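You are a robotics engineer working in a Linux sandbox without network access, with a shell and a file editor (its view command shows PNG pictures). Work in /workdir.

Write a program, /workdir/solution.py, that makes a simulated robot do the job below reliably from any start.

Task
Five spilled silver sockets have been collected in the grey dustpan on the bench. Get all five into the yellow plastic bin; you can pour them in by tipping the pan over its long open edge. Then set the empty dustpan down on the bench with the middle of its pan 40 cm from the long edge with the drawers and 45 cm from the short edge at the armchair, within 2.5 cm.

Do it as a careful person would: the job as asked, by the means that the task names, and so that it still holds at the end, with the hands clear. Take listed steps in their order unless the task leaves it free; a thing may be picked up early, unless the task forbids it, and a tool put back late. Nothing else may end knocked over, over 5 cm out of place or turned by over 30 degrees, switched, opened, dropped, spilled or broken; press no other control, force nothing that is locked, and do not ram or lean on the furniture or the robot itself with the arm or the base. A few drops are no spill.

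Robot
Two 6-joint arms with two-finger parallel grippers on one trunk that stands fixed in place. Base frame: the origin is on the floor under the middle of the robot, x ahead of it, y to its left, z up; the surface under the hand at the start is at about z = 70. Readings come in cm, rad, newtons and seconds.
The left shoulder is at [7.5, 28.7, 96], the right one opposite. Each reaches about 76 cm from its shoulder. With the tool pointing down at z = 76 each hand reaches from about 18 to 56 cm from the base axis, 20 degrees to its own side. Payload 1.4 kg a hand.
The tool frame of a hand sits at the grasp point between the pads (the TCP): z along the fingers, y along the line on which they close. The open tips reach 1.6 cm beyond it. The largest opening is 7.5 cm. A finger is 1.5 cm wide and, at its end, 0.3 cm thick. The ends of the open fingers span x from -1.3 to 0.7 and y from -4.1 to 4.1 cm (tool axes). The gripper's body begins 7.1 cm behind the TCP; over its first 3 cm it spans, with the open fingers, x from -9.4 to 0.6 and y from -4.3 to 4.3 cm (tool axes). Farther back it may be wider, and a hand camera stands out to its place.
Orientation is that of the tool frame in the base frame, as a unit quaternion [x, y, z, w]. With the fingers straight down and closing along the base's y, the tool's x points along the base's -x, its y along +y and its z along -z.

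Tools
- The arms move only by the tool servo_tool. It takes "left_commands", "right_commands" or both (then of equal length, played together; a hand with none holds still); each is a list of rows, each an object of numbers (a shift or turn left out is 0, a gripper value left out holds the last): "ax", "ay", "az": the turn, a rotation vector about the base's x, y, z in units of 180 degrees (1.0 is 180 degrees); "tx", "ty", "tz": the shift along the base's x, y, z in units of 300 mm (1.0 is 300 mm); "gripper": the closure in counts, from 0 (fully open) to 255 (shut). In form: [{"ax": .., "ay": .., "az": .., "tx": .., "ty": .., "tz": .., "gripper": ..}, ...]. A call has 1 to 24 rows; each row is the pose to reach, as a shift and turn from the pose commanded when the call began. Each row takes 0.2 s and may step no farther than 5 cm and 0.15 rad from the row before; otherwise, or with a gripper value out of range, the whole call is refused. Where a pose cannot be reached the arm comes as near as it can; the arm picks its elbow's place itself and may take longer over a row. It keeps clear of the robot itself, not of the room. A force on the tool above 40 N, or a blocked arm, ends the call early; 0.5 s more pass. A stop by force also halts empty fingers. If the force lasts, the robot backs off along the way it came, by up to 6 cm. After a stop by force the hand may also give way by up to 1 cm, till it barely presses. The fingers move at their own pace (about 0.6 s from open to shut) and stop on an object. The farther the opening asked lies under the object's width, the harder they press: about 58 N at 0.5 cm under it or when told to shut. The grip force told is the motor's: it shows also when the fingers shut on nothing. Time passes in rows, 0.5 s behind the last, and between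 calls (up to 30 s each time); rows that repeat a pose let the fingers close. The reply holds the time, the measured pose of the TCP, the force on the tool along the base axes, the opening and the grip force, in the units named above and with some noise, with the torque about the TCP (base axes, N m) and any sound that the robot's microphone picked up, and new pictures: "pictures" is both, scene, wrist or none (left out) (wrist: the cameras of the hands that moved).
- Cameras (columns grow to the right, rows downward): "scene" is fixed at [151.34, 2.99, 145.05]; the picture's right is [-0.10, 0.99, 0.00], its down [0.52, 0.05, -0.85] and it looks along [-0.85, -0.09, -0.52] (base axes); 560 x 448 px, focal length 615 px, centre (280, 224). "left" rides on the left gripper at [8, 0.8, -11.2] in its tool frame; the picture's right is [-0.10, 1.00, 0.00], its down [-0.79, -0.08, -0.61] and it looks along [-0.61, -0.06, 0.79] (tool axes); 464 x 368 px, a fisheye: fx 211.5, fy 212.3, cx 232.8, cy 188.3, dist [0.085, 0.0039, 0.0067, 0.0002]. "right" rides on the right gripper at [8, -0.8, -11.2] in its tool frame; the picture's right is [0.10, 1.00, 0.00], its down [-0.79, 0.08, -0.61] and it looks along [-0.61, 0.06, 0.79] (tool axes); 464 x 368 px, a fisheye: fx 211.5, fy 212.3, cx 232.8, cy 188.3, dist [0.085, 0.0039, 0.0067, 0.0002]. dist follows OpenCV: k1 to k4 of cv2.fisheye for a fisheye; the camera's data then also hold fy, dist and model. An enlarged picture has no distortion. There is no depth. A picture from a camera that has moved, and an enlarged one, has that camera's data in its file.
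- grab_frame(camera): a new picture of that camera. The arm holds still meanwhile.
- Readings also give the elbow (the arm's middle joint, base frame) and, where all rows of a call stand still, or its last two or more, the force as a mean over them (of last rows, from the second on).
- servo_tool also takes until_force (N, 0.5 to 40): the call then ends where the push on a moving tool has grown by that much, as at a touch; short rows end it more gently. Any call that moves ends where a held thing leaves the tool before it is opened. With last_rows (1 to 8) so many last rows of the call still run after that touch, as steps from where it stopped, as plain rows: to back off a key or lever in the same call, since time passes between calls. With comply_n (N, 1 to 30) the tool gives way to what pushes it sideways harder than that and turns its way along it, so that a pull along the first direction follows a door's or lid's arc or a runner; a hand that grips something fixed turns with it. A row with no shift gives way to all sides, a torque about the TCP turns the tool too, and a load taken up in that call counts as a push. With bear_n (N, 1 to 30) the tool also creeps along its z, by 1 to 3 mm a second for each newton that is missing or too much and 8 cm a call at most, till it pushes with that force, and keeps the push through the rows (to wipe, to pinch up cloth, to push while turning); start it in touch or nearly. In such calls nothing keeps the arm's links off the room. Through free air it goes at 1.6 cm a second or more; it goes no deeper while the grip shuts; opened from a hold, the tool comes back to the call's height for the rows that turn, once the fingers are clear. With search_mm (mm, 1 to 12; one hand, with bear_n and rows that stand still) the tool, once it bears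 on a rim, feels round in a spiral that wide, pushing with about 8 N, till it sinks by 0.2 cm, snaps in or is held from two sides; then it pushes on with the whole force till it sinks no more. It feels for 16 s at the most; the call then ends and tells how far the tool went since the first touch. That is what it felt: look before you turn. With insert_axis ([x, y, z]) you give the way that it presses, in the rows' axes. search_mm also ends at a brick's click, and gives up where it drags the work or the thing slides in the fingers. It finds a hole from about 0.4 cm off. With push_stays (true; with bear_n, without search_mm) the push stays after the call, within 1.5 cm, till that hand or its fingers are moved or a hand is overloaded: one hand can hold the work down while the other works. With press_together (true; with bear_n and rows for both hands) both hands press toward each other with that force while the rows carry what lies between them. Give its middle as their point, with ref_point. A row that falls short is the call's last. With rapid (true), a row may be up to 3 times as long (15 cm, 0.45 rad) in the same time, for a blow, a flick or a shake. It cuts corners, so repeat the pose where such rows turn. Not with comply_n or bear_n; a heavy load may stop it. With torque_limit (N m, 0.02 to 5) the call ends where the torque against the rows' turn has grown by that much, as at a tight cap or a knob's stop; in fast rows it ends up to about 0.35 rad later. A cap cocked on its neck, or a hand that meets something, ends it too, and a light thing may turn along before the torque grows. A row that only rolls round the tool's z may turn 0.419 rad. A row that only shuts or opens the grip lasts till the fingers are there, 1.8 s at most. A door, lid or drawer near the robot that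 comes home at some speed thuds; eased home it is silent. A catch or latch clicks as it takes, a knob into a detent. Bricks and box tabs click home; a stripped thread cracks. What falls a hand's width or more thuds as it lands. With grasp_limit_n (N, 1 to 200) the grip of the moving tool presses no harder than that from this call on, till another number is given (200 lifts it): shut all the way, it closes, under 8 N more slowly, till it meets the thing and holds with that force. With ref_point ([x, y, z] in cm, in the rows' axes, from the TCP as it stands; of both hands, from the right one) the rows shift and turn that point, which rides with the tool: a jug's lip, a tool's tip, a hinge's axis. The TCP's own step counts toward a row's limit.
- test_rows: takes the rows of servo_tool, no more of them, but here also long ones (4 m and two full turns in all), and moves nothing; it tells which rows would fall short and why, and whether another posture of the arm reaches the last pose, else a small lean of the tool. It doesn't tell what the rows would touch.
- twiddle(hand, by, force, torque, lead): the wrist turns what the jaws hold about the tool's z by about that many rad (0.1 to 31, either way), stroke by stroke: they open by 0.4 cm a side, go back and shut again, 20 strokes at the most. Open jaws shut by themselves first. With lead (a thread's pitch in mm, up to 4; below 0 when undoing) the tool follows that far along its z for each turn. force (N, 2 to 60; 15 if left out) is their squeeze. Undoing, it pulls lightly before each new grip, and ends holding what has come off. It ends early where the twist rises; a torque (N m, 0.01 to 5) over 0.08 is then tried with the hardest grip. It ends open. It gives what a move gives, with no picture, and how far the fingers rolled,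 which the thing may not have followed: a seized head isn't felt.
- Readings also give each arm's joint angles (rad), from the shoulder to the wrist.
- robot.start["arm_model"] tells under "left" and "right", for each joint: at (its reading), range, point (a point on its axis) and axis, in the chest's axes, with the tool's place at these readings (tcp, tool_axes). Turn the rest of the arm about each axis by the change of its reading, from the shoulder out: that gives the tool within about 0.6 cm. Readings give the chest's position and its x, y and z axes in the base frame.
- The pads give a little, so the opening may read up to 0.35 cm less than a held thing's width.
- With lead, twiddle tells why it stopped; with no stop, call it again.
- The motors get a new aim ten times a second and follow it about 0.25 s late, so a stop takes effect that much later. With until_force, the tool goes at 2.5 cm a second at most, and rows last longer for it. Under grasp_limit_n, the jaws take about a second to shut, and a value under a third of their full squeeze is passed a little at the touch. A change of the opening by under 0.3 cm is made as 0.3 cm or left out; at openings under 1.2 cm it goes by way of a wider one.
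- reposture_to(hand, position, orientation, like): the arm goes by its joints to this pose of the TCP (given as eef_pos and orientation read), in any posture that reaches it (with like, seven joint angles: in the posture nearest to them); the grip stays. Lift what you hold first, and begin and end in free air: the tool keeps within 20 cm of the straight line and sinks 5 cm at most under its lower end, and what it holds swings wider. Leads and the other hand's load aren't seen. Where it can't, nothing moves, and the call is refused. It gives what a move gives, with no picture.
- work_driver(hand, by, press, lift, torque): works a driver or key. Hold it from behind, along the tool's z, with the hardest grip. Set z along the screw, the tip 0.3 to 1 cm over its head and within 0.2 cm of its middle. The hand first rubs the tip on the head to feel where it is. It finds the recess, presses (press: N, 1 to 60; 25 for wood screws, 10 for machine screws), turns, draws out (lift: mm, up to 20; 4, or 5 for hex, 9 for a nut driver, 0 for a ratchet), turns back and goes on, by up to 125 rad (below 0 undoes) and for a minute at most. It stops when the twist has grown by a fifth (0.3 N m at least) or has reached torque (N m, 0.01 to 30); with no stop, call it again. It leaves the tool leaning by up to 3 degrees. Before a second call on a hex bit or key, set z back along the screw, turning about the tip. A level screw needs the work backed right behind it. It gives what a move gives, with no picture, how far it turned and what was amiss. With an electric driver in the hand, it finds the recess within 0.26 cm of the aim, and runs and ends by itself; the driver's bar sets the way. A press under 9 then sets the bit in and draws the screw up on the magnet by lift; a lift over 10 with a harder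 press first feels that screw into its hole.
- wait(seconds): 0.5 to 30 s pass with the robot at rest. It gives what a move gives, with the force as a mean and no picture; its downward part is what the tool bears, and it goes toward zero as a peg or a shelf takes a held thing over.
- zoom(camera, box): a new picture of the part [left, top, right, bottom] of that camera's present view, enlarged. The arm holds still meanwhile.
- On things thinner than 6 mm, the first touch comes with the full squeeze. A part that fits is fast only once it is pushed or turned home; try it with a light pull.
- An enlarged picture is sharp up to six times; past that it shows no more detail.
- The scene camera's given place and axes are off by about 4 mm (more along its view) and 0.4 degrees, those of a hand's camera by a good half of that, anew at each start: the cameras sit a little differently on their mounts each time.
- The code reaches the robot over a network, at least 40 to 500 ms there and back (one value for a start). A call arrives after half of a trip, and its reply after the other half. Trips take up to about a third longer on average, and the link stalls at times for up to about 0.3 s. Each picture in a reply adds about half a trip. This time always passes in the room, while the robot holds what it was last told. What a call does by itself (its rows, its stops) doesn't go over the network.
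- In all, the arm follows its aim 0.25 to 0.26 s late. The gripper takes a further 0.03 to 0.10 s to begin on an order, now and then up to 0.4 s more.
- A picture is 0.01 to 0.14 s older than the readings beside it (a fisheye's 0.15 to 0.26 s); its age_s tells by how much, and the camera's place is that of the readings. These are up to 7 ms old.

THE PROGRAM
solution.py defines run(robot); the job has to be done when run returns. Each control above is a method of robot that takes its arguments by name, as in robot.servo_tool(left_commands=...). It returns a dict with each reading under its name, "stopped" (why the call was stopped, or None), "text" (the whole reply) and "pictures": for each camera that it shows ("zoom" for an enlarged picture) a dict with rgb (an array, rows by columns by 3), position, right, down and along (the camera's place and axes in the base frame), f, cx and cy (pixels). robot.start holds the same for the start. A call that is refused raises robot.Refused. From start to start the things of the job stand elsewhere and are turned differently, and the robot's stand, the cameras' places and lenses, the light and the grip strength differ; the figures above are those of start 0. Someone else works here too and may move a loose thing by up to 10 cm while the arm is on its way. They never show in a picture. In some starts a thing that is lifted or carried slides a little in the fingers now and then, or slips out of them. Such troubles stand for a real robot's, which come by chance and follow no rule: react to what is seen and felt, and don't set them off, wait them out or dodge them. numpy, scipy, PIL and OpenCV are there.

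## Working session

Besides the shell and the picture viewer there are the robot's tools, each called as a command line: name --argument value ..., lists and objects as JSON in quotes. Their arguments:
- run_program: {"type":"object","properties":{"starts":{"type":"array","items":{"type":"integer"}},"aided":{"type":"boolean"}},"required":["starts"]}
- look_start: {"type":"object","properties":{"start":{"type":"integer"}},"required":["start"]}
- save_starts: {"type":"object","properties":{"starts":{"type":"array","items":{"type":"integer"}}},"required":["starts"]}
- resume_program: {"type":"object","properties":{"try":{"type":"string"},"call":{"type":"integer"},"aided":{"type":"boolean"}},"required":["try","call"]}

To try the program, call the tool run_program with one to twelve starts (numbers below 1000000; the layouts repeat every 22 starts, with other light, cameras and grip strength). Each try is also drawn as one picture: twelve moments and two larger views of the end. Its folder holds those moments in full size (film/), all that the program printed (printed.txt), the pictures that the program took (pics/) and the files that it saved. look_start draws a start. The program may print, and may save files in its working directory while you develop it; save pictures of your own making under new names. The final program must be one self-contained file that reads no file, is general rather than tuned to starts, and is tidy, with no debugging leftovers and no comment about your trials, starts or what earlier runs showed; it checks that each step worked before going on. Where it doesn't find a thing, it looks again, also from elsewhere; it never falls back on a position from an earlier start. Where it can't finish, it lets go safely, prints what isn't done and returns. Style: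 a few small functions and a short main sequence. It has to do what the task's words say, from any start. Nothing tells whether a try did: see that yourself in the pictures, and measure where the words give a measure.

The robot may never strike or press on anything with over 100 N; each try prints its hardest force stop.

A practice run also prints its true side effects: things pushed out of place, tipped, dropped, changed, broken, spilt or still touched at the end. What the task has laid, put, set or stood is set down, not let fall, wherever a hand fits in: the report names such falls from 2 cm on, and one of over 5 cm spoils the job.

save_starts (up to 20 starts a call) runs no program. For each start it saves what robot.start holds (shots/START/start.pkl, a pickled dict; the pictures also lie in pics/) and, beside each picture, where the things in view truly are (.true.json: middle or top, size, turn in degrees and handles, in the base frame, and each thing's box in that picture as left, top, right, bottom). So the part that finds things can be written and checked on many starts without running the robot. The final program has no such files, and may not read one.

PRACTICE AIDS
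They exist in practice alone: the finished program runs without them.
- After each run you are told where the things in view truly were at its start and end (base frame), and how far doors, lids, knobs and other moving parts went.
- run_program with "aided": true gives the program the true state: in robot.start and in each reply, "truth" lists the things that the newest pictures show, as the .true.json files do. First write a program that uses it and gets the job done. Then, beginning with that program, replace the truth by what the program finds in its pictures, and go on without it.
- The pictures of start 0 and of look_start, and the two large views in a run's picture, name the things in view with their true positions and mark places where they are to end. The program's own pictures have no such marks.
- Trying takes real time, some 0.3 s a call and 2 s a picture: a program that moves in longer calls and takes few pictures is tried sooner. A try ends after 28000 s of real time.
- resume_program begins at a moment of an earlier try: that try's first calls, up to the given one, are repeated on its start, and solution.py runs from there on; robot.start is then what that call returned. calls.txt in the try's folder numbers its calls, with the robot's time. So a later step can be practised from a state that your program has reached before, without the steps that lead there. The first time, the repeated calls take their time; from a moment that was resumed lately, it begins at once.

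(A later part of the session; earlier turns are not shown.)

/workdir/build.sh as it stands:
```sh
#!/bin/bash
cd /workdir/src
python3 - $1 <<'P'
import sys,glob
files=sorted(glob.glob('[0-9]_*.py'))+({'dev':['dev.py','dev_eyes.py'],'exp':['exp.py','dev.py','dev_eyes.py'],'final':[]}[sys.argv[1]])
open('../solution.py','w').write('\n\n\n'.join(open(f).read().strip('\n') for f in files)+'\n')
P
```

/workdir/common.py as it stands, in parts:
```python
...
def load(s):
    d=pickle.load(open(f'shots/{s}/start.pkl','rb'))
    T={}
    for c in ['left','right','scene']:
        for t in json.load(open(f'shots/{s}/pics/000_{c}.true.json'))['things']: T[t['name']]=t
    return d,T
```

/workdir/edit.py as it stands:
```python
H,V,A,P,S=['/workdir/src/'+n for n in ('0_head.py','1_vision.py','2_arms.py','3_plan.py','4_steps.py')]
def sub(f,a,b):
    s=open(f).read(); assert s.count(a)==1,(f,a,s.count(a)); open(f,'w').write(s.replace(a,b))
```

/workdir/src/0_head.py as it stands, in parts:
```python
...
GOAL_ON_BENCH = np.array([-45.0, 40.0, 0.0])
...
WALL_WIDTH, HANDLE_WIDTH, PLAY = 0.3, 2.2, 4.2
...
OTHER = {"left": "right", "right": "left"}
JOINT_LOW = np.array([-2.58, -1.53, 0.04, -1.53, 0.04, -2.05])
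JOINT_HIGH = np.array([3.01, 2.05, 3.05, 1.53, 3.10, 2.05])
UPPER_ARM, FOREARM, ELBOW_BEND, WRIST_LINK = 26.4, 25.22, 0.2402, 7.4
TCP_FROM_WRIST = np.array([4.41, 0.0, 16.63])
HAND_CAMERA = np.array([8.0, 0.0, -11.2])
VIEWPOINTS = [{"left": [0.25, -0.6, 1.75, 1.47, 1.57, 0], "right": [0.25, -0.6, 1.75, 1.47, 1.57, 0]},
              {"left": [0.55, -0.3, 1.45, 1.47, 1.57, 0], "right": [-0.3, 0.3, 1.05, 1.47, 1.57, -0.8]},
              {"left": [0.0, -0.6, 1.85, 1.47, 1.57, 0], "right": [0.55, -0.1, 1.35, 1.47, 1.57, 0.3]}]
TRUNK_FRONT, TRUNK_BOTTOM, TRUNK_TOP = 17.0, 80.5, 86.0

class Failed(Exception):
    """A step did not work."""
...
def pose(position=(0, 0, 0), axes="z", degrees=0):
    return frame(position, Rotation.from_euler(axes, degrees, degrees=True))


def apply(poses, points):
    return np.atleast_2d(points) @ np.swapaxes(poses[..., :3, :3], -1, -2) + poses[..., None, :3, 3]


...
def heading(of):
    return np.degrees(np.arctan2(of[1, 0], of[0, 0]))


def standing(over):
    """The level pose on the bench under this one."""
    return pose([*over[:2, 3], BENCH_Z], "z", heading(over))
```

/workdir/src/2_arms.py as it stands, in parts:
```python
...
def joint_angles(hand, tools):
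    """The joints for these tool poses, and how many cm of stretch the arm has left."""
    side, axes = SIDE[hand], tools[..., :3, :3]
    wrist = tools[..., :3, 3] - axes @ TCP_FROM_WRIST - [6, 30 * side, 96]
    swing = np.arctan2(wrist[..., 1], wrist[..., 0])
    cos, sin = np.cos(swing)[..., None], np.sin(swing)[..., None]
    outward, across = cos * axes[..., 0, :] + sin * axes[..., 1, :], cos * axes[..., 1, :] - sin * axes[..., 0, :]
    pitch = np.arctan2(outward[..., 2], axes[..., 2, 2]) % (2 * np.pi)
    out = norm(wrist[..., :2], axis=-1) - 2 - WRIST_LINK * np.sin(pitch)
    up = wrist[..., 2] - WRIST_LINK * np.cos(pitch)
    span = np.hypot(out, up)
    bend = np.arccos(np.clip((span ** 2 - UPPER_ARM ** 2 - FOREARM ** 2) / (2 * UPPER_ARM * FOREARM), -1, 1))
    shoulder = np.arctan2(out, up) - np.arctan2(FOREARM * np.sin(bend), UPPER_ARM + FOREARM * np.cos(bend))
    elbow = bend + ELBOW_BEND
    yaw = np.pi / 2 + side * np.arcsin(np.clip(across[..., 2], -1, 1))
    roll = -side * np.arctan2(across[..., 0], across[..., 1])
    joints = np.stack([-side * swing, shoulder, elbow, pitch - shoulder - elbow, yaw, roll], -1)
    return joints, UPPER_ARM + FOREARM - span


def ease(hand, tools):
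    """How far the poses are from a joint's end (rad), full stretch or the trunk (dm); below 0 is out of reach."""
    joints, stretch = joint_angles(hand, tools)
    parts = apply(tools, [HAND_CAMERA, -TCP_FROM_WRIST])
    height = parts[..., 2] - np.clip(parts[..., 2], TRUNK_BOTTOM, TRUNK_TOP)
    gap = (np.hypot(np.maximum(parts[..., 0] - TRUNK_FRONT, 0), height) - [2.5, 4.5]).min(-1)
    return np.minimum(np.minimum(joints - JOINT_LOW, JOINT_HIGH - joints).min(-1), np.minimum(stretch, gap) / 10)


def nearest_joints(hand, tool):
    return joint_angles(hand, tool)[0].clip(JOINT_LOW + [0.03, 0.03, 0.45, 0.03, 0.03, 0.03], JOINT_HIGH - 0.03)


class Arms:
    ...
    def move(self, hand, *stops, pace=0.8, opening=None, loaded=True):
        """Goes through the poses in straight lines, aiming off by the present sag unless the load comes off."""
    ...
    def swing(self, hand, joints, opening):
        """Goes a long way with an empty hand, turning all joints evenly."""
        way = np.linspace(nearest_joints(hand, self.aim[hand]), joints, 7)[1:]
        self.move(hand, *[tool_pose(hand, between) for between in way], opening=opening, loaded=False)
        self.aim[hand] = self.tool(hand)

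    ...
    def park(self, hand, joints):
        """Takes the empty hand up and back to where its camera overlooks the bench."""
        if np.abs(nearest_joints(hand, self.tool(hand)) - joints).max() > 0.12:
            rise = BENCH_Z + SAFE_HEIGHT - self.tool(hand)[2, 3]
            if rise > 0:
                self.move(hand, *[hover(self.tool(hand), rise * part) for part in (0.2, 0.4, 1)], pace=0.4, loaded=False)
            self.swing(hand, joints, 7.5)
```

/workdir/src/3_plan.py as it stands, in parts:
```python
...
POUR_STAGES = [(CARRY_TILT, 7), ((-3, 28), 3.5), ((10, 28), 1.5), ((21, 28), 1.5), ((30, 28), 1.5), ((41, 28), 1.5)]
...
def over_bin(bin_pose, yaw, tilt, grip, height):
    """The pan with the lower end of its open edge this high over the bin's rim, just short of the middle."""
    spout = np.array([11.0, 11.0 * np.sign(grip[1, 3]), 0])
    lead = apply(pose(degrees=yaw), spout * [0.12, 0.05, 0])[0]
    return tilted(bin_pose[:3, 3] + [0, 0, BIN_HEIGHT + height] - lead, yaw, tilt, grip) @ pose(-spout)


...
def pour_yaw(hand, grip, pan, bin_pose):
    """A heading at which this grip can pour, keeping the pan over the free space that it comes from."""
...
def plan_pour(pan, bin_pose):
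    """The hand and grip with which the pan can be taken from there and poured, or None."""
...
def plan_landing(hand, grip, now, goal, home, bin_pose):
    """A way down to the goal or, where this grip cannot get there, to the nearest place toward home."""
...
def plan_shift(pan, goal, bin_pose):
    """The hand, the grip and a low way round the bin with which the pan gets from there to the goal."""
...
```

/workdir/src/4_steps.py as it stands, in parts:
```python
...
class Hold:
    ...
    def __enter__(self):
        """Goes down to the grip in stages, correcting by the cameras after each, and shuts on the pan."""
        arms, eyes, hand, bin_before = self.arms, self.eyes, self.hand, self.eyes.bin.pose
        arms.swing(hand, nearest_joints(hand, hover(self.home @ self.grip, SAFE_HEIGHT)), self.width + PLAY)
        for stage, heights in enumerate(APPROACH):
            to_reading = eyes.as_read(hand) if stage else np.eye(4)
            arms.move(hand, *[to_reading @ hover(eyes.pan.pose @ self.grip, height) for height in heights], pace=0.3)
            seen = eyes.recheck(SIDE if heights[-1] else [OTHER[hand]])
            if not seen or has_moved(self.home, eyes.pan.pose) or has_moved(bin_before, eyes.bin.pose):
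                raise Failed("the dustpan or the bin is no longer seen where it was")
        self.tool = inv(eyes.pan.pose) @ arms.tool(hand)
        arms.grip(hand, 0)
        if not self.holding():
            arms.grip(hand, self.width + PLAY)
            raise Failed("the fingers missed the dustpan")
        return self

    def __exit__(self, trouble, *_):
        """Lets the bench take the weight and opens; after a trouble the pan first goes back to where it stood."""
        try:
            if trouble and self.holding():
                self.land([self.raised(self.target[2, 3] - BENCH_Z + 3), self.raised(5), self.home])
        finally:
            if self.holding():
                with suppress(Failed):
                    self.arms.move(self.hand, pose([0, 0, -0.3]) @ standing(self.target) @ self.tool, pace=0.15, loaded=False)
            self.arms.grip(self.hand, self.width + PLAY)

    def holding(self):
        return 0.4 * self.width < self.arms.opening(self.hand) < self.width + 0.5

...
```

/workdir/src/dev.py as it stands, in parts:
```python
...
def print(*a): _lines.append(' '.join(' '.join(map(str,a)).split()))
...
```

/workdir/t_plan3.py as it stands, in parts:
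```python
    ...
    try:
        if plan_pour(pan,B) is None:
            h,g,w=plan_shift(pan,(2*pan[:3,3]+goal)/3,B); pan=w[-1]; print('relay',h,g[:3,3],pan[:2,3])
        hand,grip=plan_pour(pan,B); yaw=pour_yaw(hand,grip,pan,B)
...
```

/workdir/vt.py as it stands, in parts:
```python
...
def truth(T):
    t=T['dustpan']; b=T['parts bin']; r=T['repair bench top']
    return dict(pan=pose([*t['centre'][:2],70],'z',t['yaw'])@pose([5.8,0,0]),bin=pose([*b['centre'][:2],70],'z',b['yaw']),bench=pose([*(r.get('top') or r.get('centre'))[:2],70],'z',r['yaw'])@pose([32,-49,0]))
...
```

```bash
cd /workdir && python3 summ.py 015; for s in 72 78; do echo == $s; grep -n -i "stop\|force" runs/015_start$s/calls.txt | head -3 | cut -c1-300; grep "^#" runs/015_start$s/log.txt | awk 'length>75' | cut -c1-420; tail -12 runs/015_start$s/log.txt | cut -c1-160; done
```

```text
015_start66 maxerr 0.4cm 1deg goalerr [-0.1  1. ] inbin 5 F 16 spots 0.01 grasps 1 thuds 4 notseen 1 reach 1 tool [-0.4 -1.5 -0.8 -5.2 -0.1 0.3]
015_start67 maxerr 0.5cm 2deg goalerr [0.  0.4] inbin 5 F 12 spots 0.08 grasps 2 thuds 4 notseen 3 reach 0 tool [-0.7 0.6 0.3 -0.5 -1.2 -1.4]
015_start68 maxerr 1.7cm 4deg goalerr [-0.1  0.3] inbin 5 F 15 spots 0.01 grasps 1 thuds 4 notseen 0 reach 0 tool [ 0.7 0.1 -0.7 -1.2 -1.8 -1.1]
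015_start69 maxerr 1.9cm 1deg goalerr [0.6 0.2] inbin 5 F 13 spots 0.0 grasps 1 thuds 3 notseen 0 reach 0 tool [-0.4 -0.7 -0.5 0.8 2. -0.8]
015_start70 maxerr 1.2cm 3deg goalerr [-0.7  0.6] inbin 5 F 12 spots 0.01 grasps 1 thuds 4 notseen 0 reach 0 tool [-0.3 -0.4 0.2 2.5 -0.3 1.1]
015_start72 maxerr 0.8cm 4deg goalerr [-0.1  0.1] inbin 5 F 15 spots 0.01 grasps 1 thuds 4 notseen 0 reach 0 tool [-0.3 -2.4 -1.4 -6.8 -1.9 1.7]
015_start78 maxerr 1.2cm 11deg goalerr [ 0.3 -0. ] inbin 5 F 14 spots 0.01 grasps 2 thuds 3 notseen 0 reach 0 tool [-0.8 -0.9 -0.3 0.2 -3.8 -0.1]
     Trouble: stopped in row 1 (right hand): the force on the tool passed its limit at 41 N (the readings are from after the stop); the commanded pose is now the mea
015_start82 maxerr 1.1cm 4deg goalerr [-0.   0.1] inbin 5 F 13 spots 0.01 grasps 2 thuds 2 notseen 0 reach 0 tool [-1.2 0. 0.3 2.2 -4.5 2.2]
== 72
#40 right 10 t 51.8 [ 46.7 -9.3 102.1] F [-5 0 -2] open 0.27 heard: thud, thud, thud, thud
#58 right 7 t 72.1 [52.7 18.7 74.5] F [-8 -8 -1] open 0.27 stops so far: 1, the hardest at 40 N stopped in row 7 (right hand): the force on the tool passed its limit at 40 N (the readings are from after the stop); the commanded pose is now the measured one
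#59 right 3 t 73.6 [53.7 19.7 77.3] F [ 5 5 -1] open 4.51 stops so far: 1, the hardest at 40 N
#60 right 10 t 76.2 [50.7 16.8 82.2] F [ 7 6 -1] open 4.51 stops so far: 1, the hardest at 40 N
#61 right 21 t 81.0 [ 21.8 -25.1 113.7] F [1 1 3] open 7.5 stops so far: 1, the hardest at 40 N
#66 right 13 t 86.6 [ 55.6 -21.6 94.9] F [-2 -1 -1] open 7.5 stops so far: 1, the hardest at 40 N
L15 ok pan [64. 14. 74.1][-35.1 -0.4 -0.3] bin [ 60.2 -20.8] -140 [[84, 49], [61, 36]] ERR [ 0.5 -0.1 0.1 -0.4 0. -0.2] [ 0.4 -0. ]
#55 right 6 t 68.8 [52.7 18.4 76. ] F [-11 -10 1] open 0.27
L16 ok pan [64.3 14.1 71.8][-34.7 -0.8 0.4] bin [ 60.1 -20.9] -140 [[87, 52], [62, 33]] ERR [ 0.6 -0. 0.3 0.5 -1.6 0.2] [ 0.3 -0.1]
#58 right 7 t 72.1 [52.7 18.7 74.5] F [-8 -8 -1] open 0.27 stops so far: 1, the hardest at 40 N stopped in row 7 (right hand): the force on the tool passed its 
#59 right 3 t 73.6 [53.7 19.7 77.3] F [ 5 5 -1] open 4.51 stops so far: 1, the hardest at 40 N
#60 right 10 t 76.2 [50.7 16.8 82.2] F [ 7 6 -1] open 4.51 stops so far: 1, the hardest at 40 N
#61 right 21 t 81.0 [ 21.8 -25.1 113.7] F [1 1 3] open 7.5 stops so far: 1, the hardest at 40 N
L17 ok pan [64.1 14.3 70. ][-36.9 0. 0. ] bin [ 60.2 -20.8] -140 [[88, 80, 68], [61, 57, 68]] ERR [ 0.4 -0. 0. 0. 0. 0.1] [0.4 0. ]
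L99 spots 0.01
The dustpan is emptied over the bin.
The dustpan is at the asked place.
#66 right 13 t 86.6 [ 55.6 -21.6 94.9] F [-2 -1 -1] open 7.5 stops so far: 1, the hardest at 40 N
== 78
#38 right 10 t 53.6 [ 43.6 -10.8 96.2] F [-4 1 -3] open 0.27 heard: thud, thud, thud
#60 right 3 t 81.7 [49.4 14.4 72.2] F [-5 -6 3] open 2.66 stops so far: 1, the hardest at 41 N stopped in row 1 (right hand): the force on the tool passed its limit at 41 N (the readings are from after the stop); the commanded pose is now the measured one
#61 right 13 t 84.9 [44. 8.4 79.9] F [ 0 0 -2] open 1.71 stops so far: 1, the hardest at 41 N
#62 right 19 t 89.3 [ 21. -26.6 110. ] F [1 2 2] open 7.49 stops so far: 1, the hardest at 41 N
#66 left 13 t 94.4 [46.5 20.4 94.2] F [-5 0 -1] open 6.41 stops so far: 1, the hardest at 41 N
#67 left 8 t 96.6 [47.6 20.1 85.9] F [-1 0 2] open 6.41 stops so far: 1, the hardest at 41 N
#71 left 7 t 100.5 [47.6 20.9 79.6] F [1 0 2] open 6.41 stops so far: 1, the hardest at 41 N
#75 left 6 t 104.0 [47.6 20.8 74. ] F [-1 0 2] open 6.41 stops so far: 1, the hardest at 41 N
#78 left 3 t 106.6 [47.4 20.8 73.8] F [0 1 2] open 2.18 stops so far: 1, the hardest at 41 N
#79 left 4 t 108.1 [45.9 21.2 75.5] F [-1 0 -4] open 2.18 stops so far: 1, the hardest at 41 N
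#82 left 4 t 110.6 [49.2 22. 77.9] F [-5 0 -2] open 2.18 stops so far: 1, the hardest at 41 N
#85 left 3 t 112.8 [51.8 23.4 77.8] F [-3 0 -2] open 2.18 stops so far: 1, the hardest at 41 N
#88 left 5 t 115.5 [51.7 23.2 75.3] F [ 2 0 -1] open 2.18 stops so far: 1, the hardest at 41 N
#91 left 5 t 118.1 [51.3 23.2 73.8] F [-2 0 3] open 2.18 stops so far: 1, the hardest at 41 N
#92 left 3 t 119.9 [51.3 23.2 73.8] F [-1 0 -1] open 6.39 stops so far: 1, the hardest at 41 N
#93 left 10 t 122.6 [51.8 23.2 89.1] F [-1 0 -3] open 6.39 stops so far: 1, the hardest at 41 N
#94 left 13 t 125.8 [ 21.2 26.4 110.4] F [ 0 -1 1] open 7.49 stops so far: 1, the hardest at 41 N
#99 right 13 t 132.0 [ 53. -24.6 96.2] F [1 1 2] open 7.49 stops so far: 1, the hardest at 41 N
L23 ok pan [64. 13.9 73.9][-36.9 -0.1 0.4] bin [ 58.1 -24.2] 50 [[88, 65], [54, 72]] ERR [-0.2 0. -0.1 0.7 -0.3 0.4] [ 0.2 -0.1]
#88 left 5 t 115.5 [51.7 23.2 75.3] F [ 2 0 -1] open 2.18 stops so far: 1, the hardest at 41 N
L24 ok pan [63.8 13.9 71.4][-36.7 0.3 0.1] bin [ 58. -24.2] 50 [[85, 74], [57, 70]] ERR [-0.3 -0. -0.1 0.7 0.1 0.6] [ 0.1 -0.1]
#91 left 5 t 118.1 [51.3 23.2 73.8] F [-2 0 3] open 2.18 stops so far: 1, the hardest at 41 N
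#92 left 3 t 119.9 [51.3 23.2 73.8] F [-1 0 -1] open 6.39 stops so far: 1, the hardest at 41 N
#93 left 10 t 122.6 [51.8 23.2 89.1] F [-1 0 -3] open 6.39 stops so far: 1, the hardest at 41 N
#94 left 13 t 125.8 [ 21.2 26.4 110.4] F [ 0 -1 1] open 7.49 stops so far: 1, the hardest at 41 N
L25 ok pan [63.5 13.8 70. ][-37.1 0. 0. ] bin [ 58.1 -24.2] 50 [[88, 82, 74], [56, 58, 69]] ERR [-0.3 -0.1 0. 0. 0. -0.1] [ 0.2 -0.1]
L99 spots 0.01
The dustpan is emptied over the bin.
The dustpan is at the asked place.
#99 right 13 t 132.0 [ 53. -24.6 96.2] F [1 1 2] open 7.49 stops so far: 1, the hardest at 41 N
```

```bash
cd /workdir && sed -n '/^#46/,/^#59/p' runs/015_start72/log.txt | cut -c1-170; echo; sed -n '/^#47/,/^#66/p' runs/015_start78/log.txt | cut -c1-170; cat > t_j.py <<'E'
import pickle,sys,numpy as np
np.set_printoptions(precision=2,suppress=True,linewidth=200)
L=[x for x in pickle.load(open(f'/workdir/runs/{sys.argv[1]}/log.pkl','rb')) if x[2]!='fit']
for n in range(int(sys.argv[2]),int(sys.argv[3])+1):
    t,r,name,kw=L[n]
    if name!='servo_tool': continue
    h='left' if 'left_commands' in kw else 'right'; row=kw[h+'_commands'][-1]
    print(n,'cmd',np.array([row[k] for k in ('tx','ty','tz')])*30,np.array([row[k] for k in ('ax','ay','az')])*180,'pos',r[h+'_eef_pos'],'q',np.array(r[h+'_joint angles']),'F',r[h+'_force'],r[h+'_moment'])
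E
python3 t_j.py 015_start72 46 61; python3 t_j.py 015_start78 47 62; grep -h "reach" runs/015_start66/log.txt | cut -c1-400
```

```text
#46 right 14 t 59.1 [40.5 -5.5 93.6] F [-2 -2 -2] open 0.27
L13 ok pan [52.1 -5.9 89.1][-20.3 1.5 -2.4] bin [ 60.2 -20.8] -141 [[85, 46], [65, 26]] ERR [ 0.3 -0. 0. -0.2 -0.1 -0.3] [0.4 0. ]
#49 right 15 t 63.4 [50.3 15.3 89.3] F [ -9 -10 -4] open 0.27
L14 ok pan [62.3 11.4 85. ][-33.6 -3. -2.5] bin [ 60.2 -20.8] -140 [[85, 55], [63, 57]] ERR [ 0.3 -0.3 -0. -0.4 0.2 -0.3] [ 0.4 -0. ]
#52 right 8 t 66.3 [52.2 17.9 78.6] F [-8 -8 -2] open 0.27
L15 ok pan [64. 14. 74.1][-35.1 -0.4 -0.3] bin [ 60.2 -20.8] -140 [[84, 49], [61, 36]] ERR [ 0.5 -0.1 0.1 -0.4 0. -0.2] [ 0.4 -0. ]
#55 right 6 t 68.8 [52.7 18.4 76. ] F [-11 -10 1] open 0.27
L16 ok pan [64.3 14.1 71.8][-34.7 -0.8 0.4] bin [ 60.1 -20.9] -140 [[87, 52], [62, 33]] ERR [ 0.6 -0. 0.3 0.5 -1.6 0.2] [ 0.3 -0.1]
#58 right 7 t 72.1 [52.7 18.7 74.5] F [-8 -8 -1] open 0.27 stops so far: 1, the hardest at 40 N stopped in row 7 (right hand): the force on the tool passed its limit at 4
#59 right 3 t 73.6 [53.7 19.7 77.3] F [ 5 5 -1] open 4.51 stops so far: 1, the hardest at 40 N

#47 right 13 t 64.9 [41.4 -8.9 92.6] F [-2 -1 -2] open 0.27
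L13 ok pan [52.9 -8.8 89.9][-30.4 2.7 1.9] bin [ 58. -24.2] 50 [[85, 38], [50, 32]] ERR [-0.1 -0.1 0.1 2.9 -1.4 -0.7] [ 0.1 -0.1]
#50 right 16 t 69.7 [50.3 13.9 87.8] F [ 5 6 -2] open 0.27
L14 ok pan [61.7 12.1 85.1][-38.4 -0.7 -0.8] bin [ 58. -24.1] 49 [[84, 66], [53, 61]] ERR [-0.1 -0.4 0.2 0.2 -0. -0.1] [0.1 0. ]
#53 right 13 t 74.0 [50. 14.1 72.8] F [-3 -3 4] open 0.27
L15 ok pan [61.4 12. 70.1][-39.7 -0.1 -0.4] bin [ 57.9 -24.5] 50 [[75, 54], [62, 35]] ERR [-0.2 -0.3 0.1 -0.4 0.2 0.3] [ 0. -0.4]
#56 right 14 t 78.3 [49.9 13.9 72.5] F [ 1 2 14] open 0.27
L16 ok pan [61.5 12.1 70.1][-39.5 0.2 -0.2] bin [ 58. -24.2] 50 [[78, 52], [55, 36]] ERR [-0.3 -0.3 0.1 -0.1 0.3 0.5] [ 0.1 -0.1]
#59 right 4 t 80.7 [49.8 14.1 72.5] F [ 0 -1 14] open 0.27
#60 right 3 t 81.7 [49.4 14.4 72.2] F [-5 -6 3] open 2.66 stops so far: 1, the hardest at 41 N stopped in row 1 (right hand): the force on the tool passed its limit at 41
Trouble: stopped in row 1 (right hand): the force on the tool passed its limit at 41 N (the readings are from after the stop); the commanded pose is now the measured one
#61 right 13 t 84.9 [44. 8.4 79.9] F [ 0 0 -2] open 1.71 stops so far: 1, the hardest at 41 N
#62 right 19 t 89.3 [ 21. -26.6 110. ] F [1 2 2] open 7.49 stops so far: 1, the hardest at 41 N
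L17 ok pan [59.4 11. 70. ][-36.7 0. 0. ] bin [ 58.1 -24.3] 50 [[86, 85, 85], [58, 60, 70]] ERR [-0.3 -0.2 0. 0. 0. 0.3] [ 0.2 -0.2]
L99 spots 0.0
#66 left 13 t 94.4 [46.5 20.4 94.2] F [-5 0 -1] open 6.41 stops so far: 1, the hardest at 41 N
46 cmd [ -8.26   6.09 -10.97] [-40.25 -28.05   6.33] pos [40.47, -5.53, 93.6] q [ 0.48  0.21  0.    1.87  0.45  1.1  -0.54] F [-1.8, -1.6, -2.1] [0.01, 0.14, -0.03]
49 cmd [10.02 21.16 -3.07] [  2.33  -2.17 -14.74] pos [50.33, 15.27, 89.32] q [ 0.78  1.03  0.    0.77  0.57  1.45 -0.13] F [-9.4, -10.4, -4.1] [0.13, 0.17, 0.08]
52 cmd [  2.11   2.8  -10.58] [ 3.86  1.08 -1.12] pos [52.19, 17.88, 78.56] q [ 0.77  1.32  0.    0.66  0.37  1.43 -0.07] F [-8.5, -7.9, -1.9] [0.03, 0.14, 0.0]
55 cmd [ 0.25  0.23 -3.03] [0.46 0.12 0.04] pos [52.67, 18.39, 75.98] q [ 0.77  1.41  0.    0.59  0.33  1.43 -0.07] F [-10.7, -9.7, 1.2] [0.05, 0.12, 0.02]
58 cmd [-0.94 -0.31 -3.77] [-1.98  3.83 -0.53] pos [52.69, 18.68, 74.46] q [ 0.78  1.48  0.    0.51  0.35  1.43 -0.05] F [-7.6, -8.1, -1.2] [-0.12, 0.06, 0.01]
59 cmd [0. 0. 0.] [0. 0. 0.] pos [53.67, 19.71, 77.29] q [ 0.78  1.43  0.    0.54  0.28  1.43 -0.05] F [5.0, 4.9, -1.2] [0.01, -0.03, -0.04]
60 cmd [-2.74 -2.62  5.75] [-6.75  7.03 -0.16] pos [50.71, 16.85, 82.22] q [ 0.78  1.3   0.    0.5   0.64  1.42 -0.05] F [7.0, 6.0, -1.3] [-0.03, 0.02, 0.01]
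61 cmd [-29.26 -42.3   30.04] [ -8.08   3.66 -36.89] pos [21.81, -25.13, 113.71] q [ 0.32 -0.55  0.    1.6   1.48  1.6   0.04] F [0.9, 0.6, 3.2] [0.04, -0.01, 0.03]
47 cmd [-5.77  5.85 -8.46] [-39.66 -21.15   7.33] pos [41.36, -8.86, 92.62] q [ 0.41  0.21  0.    1.89  0.47  1.13 -0.47] F [-1.8, -0.8, -2.0] [0.03, 0.3, -0.02]
50 cmd [ 8.51 22.92 -3.65] [-2.47 -1.01 -9.64] pos [50.27, 13.94, 87.79] q [ 0.76  1.18  0.    0.49  0.83  1.48 -0.09] F [5.3, 5.7, -2.5] [0.07, 0.24, 0.01]
53 cmd [ -2.3   -2.08 -19.79] [-8.91 10.29 -1.54] pos [49.96, 14.11, 72.83] q [ 0.77  1.47  0.    0.46  0.65  1.49 -0.07] F [-3.0, -3.3, 4.5] [0.13, 0.03, 0.06]
56 cmd [-4.5  -4.5  -6.37] [-9.55 10.08 -0.26] pos [49.86, 13.86, 72.48] q [ 0.77  1.51  0.    0.4   0.7   1.49 -0.07] F [1.2, 1.9, 14.0] [-0.12, 0.01, -0.03]
59 cmd [0.86 1.34 0.74] [ 2.77 -2.08 -0.11] pos [49.79, 14.08, 72.53] q [ 0.77  1.52  0.    0.37  0.71  1.49 -0.07] F [-0.2, -0.8, 14.2] [-0.09, -0.03, 0.08]
60 cmd [0. 0. 0.] [0. 0. 0.] pos [49.42, 14.38, 72.18] q [ 0.78  1.53  0.    0.36  0.71  1.48 -0.06] F [-5.0, -5.7, 2.9] [0.08, -0.19, 0.02]
61 cmd [-5.12 -5.03  9.44] [-10.03  10.21   0.  ] pos [44.0, 8.43, 79.91] q [ 0.77  1.25  0.    0.56  1.08  1.49 -0.07] F [0.3, -0.5, -2.5] [-0.03, -0.08, 0.05]
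62 cmd [-23.61 -35.59  28.62] [  3.58 -13.27 -35.36] pos [20.97, -26.64, 110.01] q [ 0.21 -0.59  0.    1.76  1.46  1.55 -0.03] F [0.7, 2.5, 1.7] [-0.03, -0.04, -0.01]
#30 right 17 t 47.1 [33.1 15.4 89.3] F [ 0 1 -6] open 0.28 right hand out of reach, approached as far as the arm can: row 15 (row 15: the arm would meet the other arm; short by 0.9 cm and 0.0 rad)
```

```bash
cd /workdir && python3 - <<'E'
from edit import *
sub(H,'TCP_FROM_WRIST =','LONGEST_SPAN = 50.0\nTCP_FROM_WRIST =')
sub(A,'''    """The joints for these tool poses, and how many cm of stretch the arm has left."""''','''    """The joints for these tool poses, drawn in as far as keeps the elbow bent, and the cm of reach to spare."""''')
sub(A,'''    span = np.hypot(out, up)
''','''    spare = np.sqrt(np.maximum(LONGEST_SPAN ** 2 - up ** 2, 0)) - out
    out = out + np.minimum(spare, 0)
    span = np.hypot(out, up)
''')
sub(A,'return joints, UPPER_ARM + FOREARM - span','return joints, spare')
sub(A,'joints, stretch = joint','joints, spare = joint')
sub(A,'np.minimum(stretch, gap)','np.minimum(spare, gap)')
sub(A,'JOINT_LOW + [0.03, 0.03, 0.45, 0.03, 0.03, 0.03]','JOINT_LOW + 0.03')
sub(H,'''VIEWPOINTS = [{"left": [0.25, -0.6, 1.75, 1.47, 1.57, 0], "right": [0.25, -0.6, 1.75, 1.47, 1.57, 0]},
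              {"left": [0.55, -0.3, 1.45, 1.47, 1.57, 0], "right": [-0.3, 0.3, 1.05, 1.47, 1.57, -0.8]},
              {"left": [0.0, -0.6, 1.85, 1.47, 1.57, 0], "right": [0.55, -0.1, 1.35, 1.47, 1.57, 0.3]}]
''','''PARKED = [0.25, -0.6, 1.75, 1.47, 1.57, 0]
VIEWPOINTS = [{"left": PARKED, "right": PARKED},
              {"left": PARKED, "right": [-0.3, 0.3, 1.05, 1.47, 1.57, -0.8]},
              {"left": [0.55, -0.3, 1.45, 1.47, 1.57, 0], "right": [0.55, -0.1, 1.35, 1.47, 1.57, 0.3]}]
''')
sub(S,'''        arms.swing(hand, nearest''','''        arms.park(OTHER[hand], PARKED)
        arms.swing(hand, nearest''')
sub(S,'''        """Lets the bench take the weight and opens; after a trouble the pan first goes back to where it stood."""''','''        """After a trouble the pan first goes back to where it stood."""''')
sub(S,'''            if self.holding():
                with suppress(Failed):
                    self.arms.move(self.hand, pose([0, 0, -0.3]) @ standing(self.target) @ self.tool, pace=0.15, loaded=False)
            self.arms.grip(self.hand, self.width + PLAY)
''','''            self.let_go()

    def let_go(self):
        """Lowers the pan till the bench takes its weight and opens, anew if the hand is stopped."""
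        down = pose([0, 0, -0.3]) @ standing(self.target) @ self.tool
        for _ in range(3):
            with suppress(Failed):
                if self.holding():
                    self.arms.move(self.hand, down, pace=0.15, loaded=False)
                self.arms.grip(self.hand, self.width + PLAY)
                break
''')
E
python3 t_plan3.py 500 0 | tail -1; cat > t_plan4.py <<'E'
exec(open('/workdir/vt.py').read()); exec(open('src/2_arms.py').read()+'\n'+open('src/3_plan.py').read())
for s in range(22):
    d,T=load(s); G=truth(T); pan,B,bench=G['pan'],G['bin'],G['bench']; goal=apply(bench,GOAL_ON_BENCH)[0]
    hand,grip=plan_pour(pan,B); yaw=pour_yaw(hand,grip,pan,B); way=plan_landing(hand,grip,over_bin(B,yaw,(0,0),grip,7),goal,pan,B); place=way[-1]
    Q=joint_angles(hand,np.array([over_bin(B,yaw,t,grip,h+3) for t,h in POUR_STAGES])@grip)
    h,g,w=plan_shift(place,goal,B)
    print(s,hand,round(yaw),'pour spare',Q[1].min().round(1),np.minimum(Q[0]-JOINT_LOW,JOINT_HIGH-Q[0]).min().round(2),'short',norm(place[:3,3]-goal).round(1),round(heading(place)),'spare',joint_angles(hand,np.array(way)@grip)[1].round(1),'|',h,g[:2,3],round(heading(w[-1])),ease(h,np.array(w)@g).min().round(2))
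E
python3 t_plan4.py
```

```text
relay left [-15.5   0.    4.3] [55.65  1.44]
0 right -25 pour spare 6.4 0.29 short 2.0 -40 spare [2.8 1.9 1.8] | left [-15.5   0. ] -40 1.07
1 right -24 pour spare 5.9 0.29 short 2.0 -40 spare [2.8 1.9 1.8] | left [-15.5   0. ] -40 1.07
2 right -24 pour spare 10.4 0.34 short 2.0 -30 spare [3.9 2.9 2.9] | left [-15.5   0. ] -30 1.22
3 right -29 pour spare 12.9 0.4 short 2.0 -30 spare [3.2 2.3 2.3] | left [-15.5   0. ] -30 0.85
4 right -26 pour spare 8.1 0.32 short 2.0 -40 spare [2.5 1.6 1.5] | left [-15.5   0. ] -40 0.69
5 right -27 pour spare 3.7 0.31 short 2.0 -40 spare [2.5 1.6 1.5] | left [-15.5   0. ] -40 0.69
6 right -25 pour spare 9.4 0.33 short 2.0 -40 spare [2.8 1.9 1.8] | left [-15.5   0. ] -40 1.07
7 right -25 pour spare 8.3 0.41 short 6.0 -35 spare [2.5 1.5 1.5] | left [-15.5   0. ] -35 0.84
8 right -30 pour spare 11.4 0.37 short 2.0 -40 spare [2.5 1.6 1.5] | left [-15.5   0. ] -40 0.69
9 right -28 pour spare 3.4 0.27 short 2.0 -40 spare [2.5 1.6 1.5] | left [-15.5   0. ] -40 0.69
10 right -27 pour spare 7.7 0.31 short 2.0 -40 spare [2.5 1.6 1.5] | left [-15.5   0. ] -40 0.69
11 right -27 pour spare 10.0 0.48 short 24.2 -40 spare [14.7 16.7 16.7] | left [-15.5   0. ] -40 0.47
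12 right -30 pour spare 12.8 0.36 short 2.0 -40 spare [2.8 1.9 1.8] | left [-15.5   0. ] -40 1.07
13 right -33 pour spare 3.4 0.31 short 4.0 -45 spare [3.1 2.2 2.2] | left [-15.5   0. ] -45 0.69
14 right -33 pour spare 12.4 0.54 short 12.1 -50 spare [2.  4.1 4. ] | left [-15.5   0. ] -50 0.51
15 right -29 pour spare 11.0 0.36 short 2.0 -25 spare [3.2 2.4 2.4] | left [-15.5   0. ] -25 0.9
16 right -25 pour spare 11.5 0.36 short 2.0 -30 spare [3.9 2.9 2.9] | left [-15.5   0. ] -30 1.22
17 right -29 pour spare 8.8 0.43 short 12.1 -45 spare [3.  5.1 5.1] | left [-15.5   0. ] -45 0.7
18 right -31 pour spare 10.8 0.35 short 2.0 -40 spare [2.5 1.6 1.5] | left [-15.5   0. ] -40 0.69
19 left -73 pour spare 3.7 0.2 short 0.0 -90 spare [2.7 4.7 4.7] | left [-10.1  -7. ] -90 0.47
20 right -21 pour spare 5.3 0.29 short 8.0 -65 spare [2.5 1.7 1.7] | left [-10.1  -7. ] -65 0.89
21 right -25 pour spare 7.0 0.31 short 2.0 -20 spare [3.  2.2 2.2] | left [-15.5   0. ] -20 0.92Traceback (most recent call last):
  File "/workdir/t_plan3.py", line 13, in <module>
    hand,grip=plan_pour(pan,B); yaw=pour_yaw(hand,grip,pan,B)
    ^^^^^^^^^
TypeError: cannot unpack non-iterable NoneType object
```

```bash
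cd /workdir && python3 - <<'E'
from edit import *
sub(A,'np.minimum(spare, gap) / 10','np.minimum(spare + 1, gap) / 10')
sub('t_plan3.py',"        if plan_pour(pan,B) is None:\n","        for _ in range(4):\n            if plan_pour(pan,B) is not None: break\n            if _==3: raise Failed('never pourable')\n")
sub('t_plan3.py',"; print('relay',h,g[:3,3],pan[:2,3])","")
E
python3 t_plan3.py 500 0; python3 t_plan4.py | cut -c1-130 | awk '{print $1,$8,$9,$10}' | tr '\n' ';'; ./build.sh exp
```

```text
13 bin [8.3 3.3] -15 pan [64.  5.] bin [ 74. -34.] never pourable gap at goal 16.4
11 bin [0.7 6.7] -3 pan [48.  6.] bin [66. -9.] he asked place gap at goal 0.0
17 bin [-4.2  8.9] 5 pan [48.  6.] bin [ 66. -10.] he asked place gap at goal 0.0
11 bin [2.6 8.2] -11 pan [48.  6.] bin [68. -9.] he asked place gap at goal 0.0
3 bin [-4.4  6.7] -9 pan [45.  2.] bin [ 60. -13.] he asked place gap at goal 0.0
6 pan [-8.9  1.5] -1 pan [36. 13.] bin [ 60. -21.] he asked place gap at goal 6.9
20 bin [-0.9  8.5] 8 pan [45.  2.] bin [ 68. -14.] he asked place gap at goal 0.0
20 pan [-9.6  0.7] 4 pan [38.  9.] bin [ 62. -20.] he asked place gap at goal 2.4
16 pan [-4.1  1.7] 8 pan [39. 10.] bin [ 58. -19.] he asked place gap at goal 4.9
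[((np.str_('bin'), 'he asked place'), 5), ((np.str_('bin'), 'home+shift'), 1), ((np.str_('bin'), 'never pourable'), 1), ((np.str_('bin'), 'ok'), 36), ((np.str_('bin'), 'ok+shift'), 86), ((np.str_('pan'), 'he asked place'), 3), ((np.str_('pan'), 'ok'), 32), ((np.str_('pan'), 'ok+shift'), 58)] 42.643285274505615
0 short 0.0 -30;1 short 0.0 -30;2 short 0.0 -30;3 short 2.0 -30;4 short 2.0 -45;5 short 2.0 -45;6 short 0.0 -30;7 short 6.0 -40;8 short 2.0 -45;9 short 2.0 -45;10 short 2.0 -45;11 short 24.2 -40;12 short 0.0 -30;13 short 2.0 -40;14 short 12.1 -50;15 short 2.0 -45;16 short 0.0 -30;17 short 8.1 -45;18 short 2.0 -45;19 short 0.0 -90;20 short 8.0 -65;21 short 2.0 -45;
```

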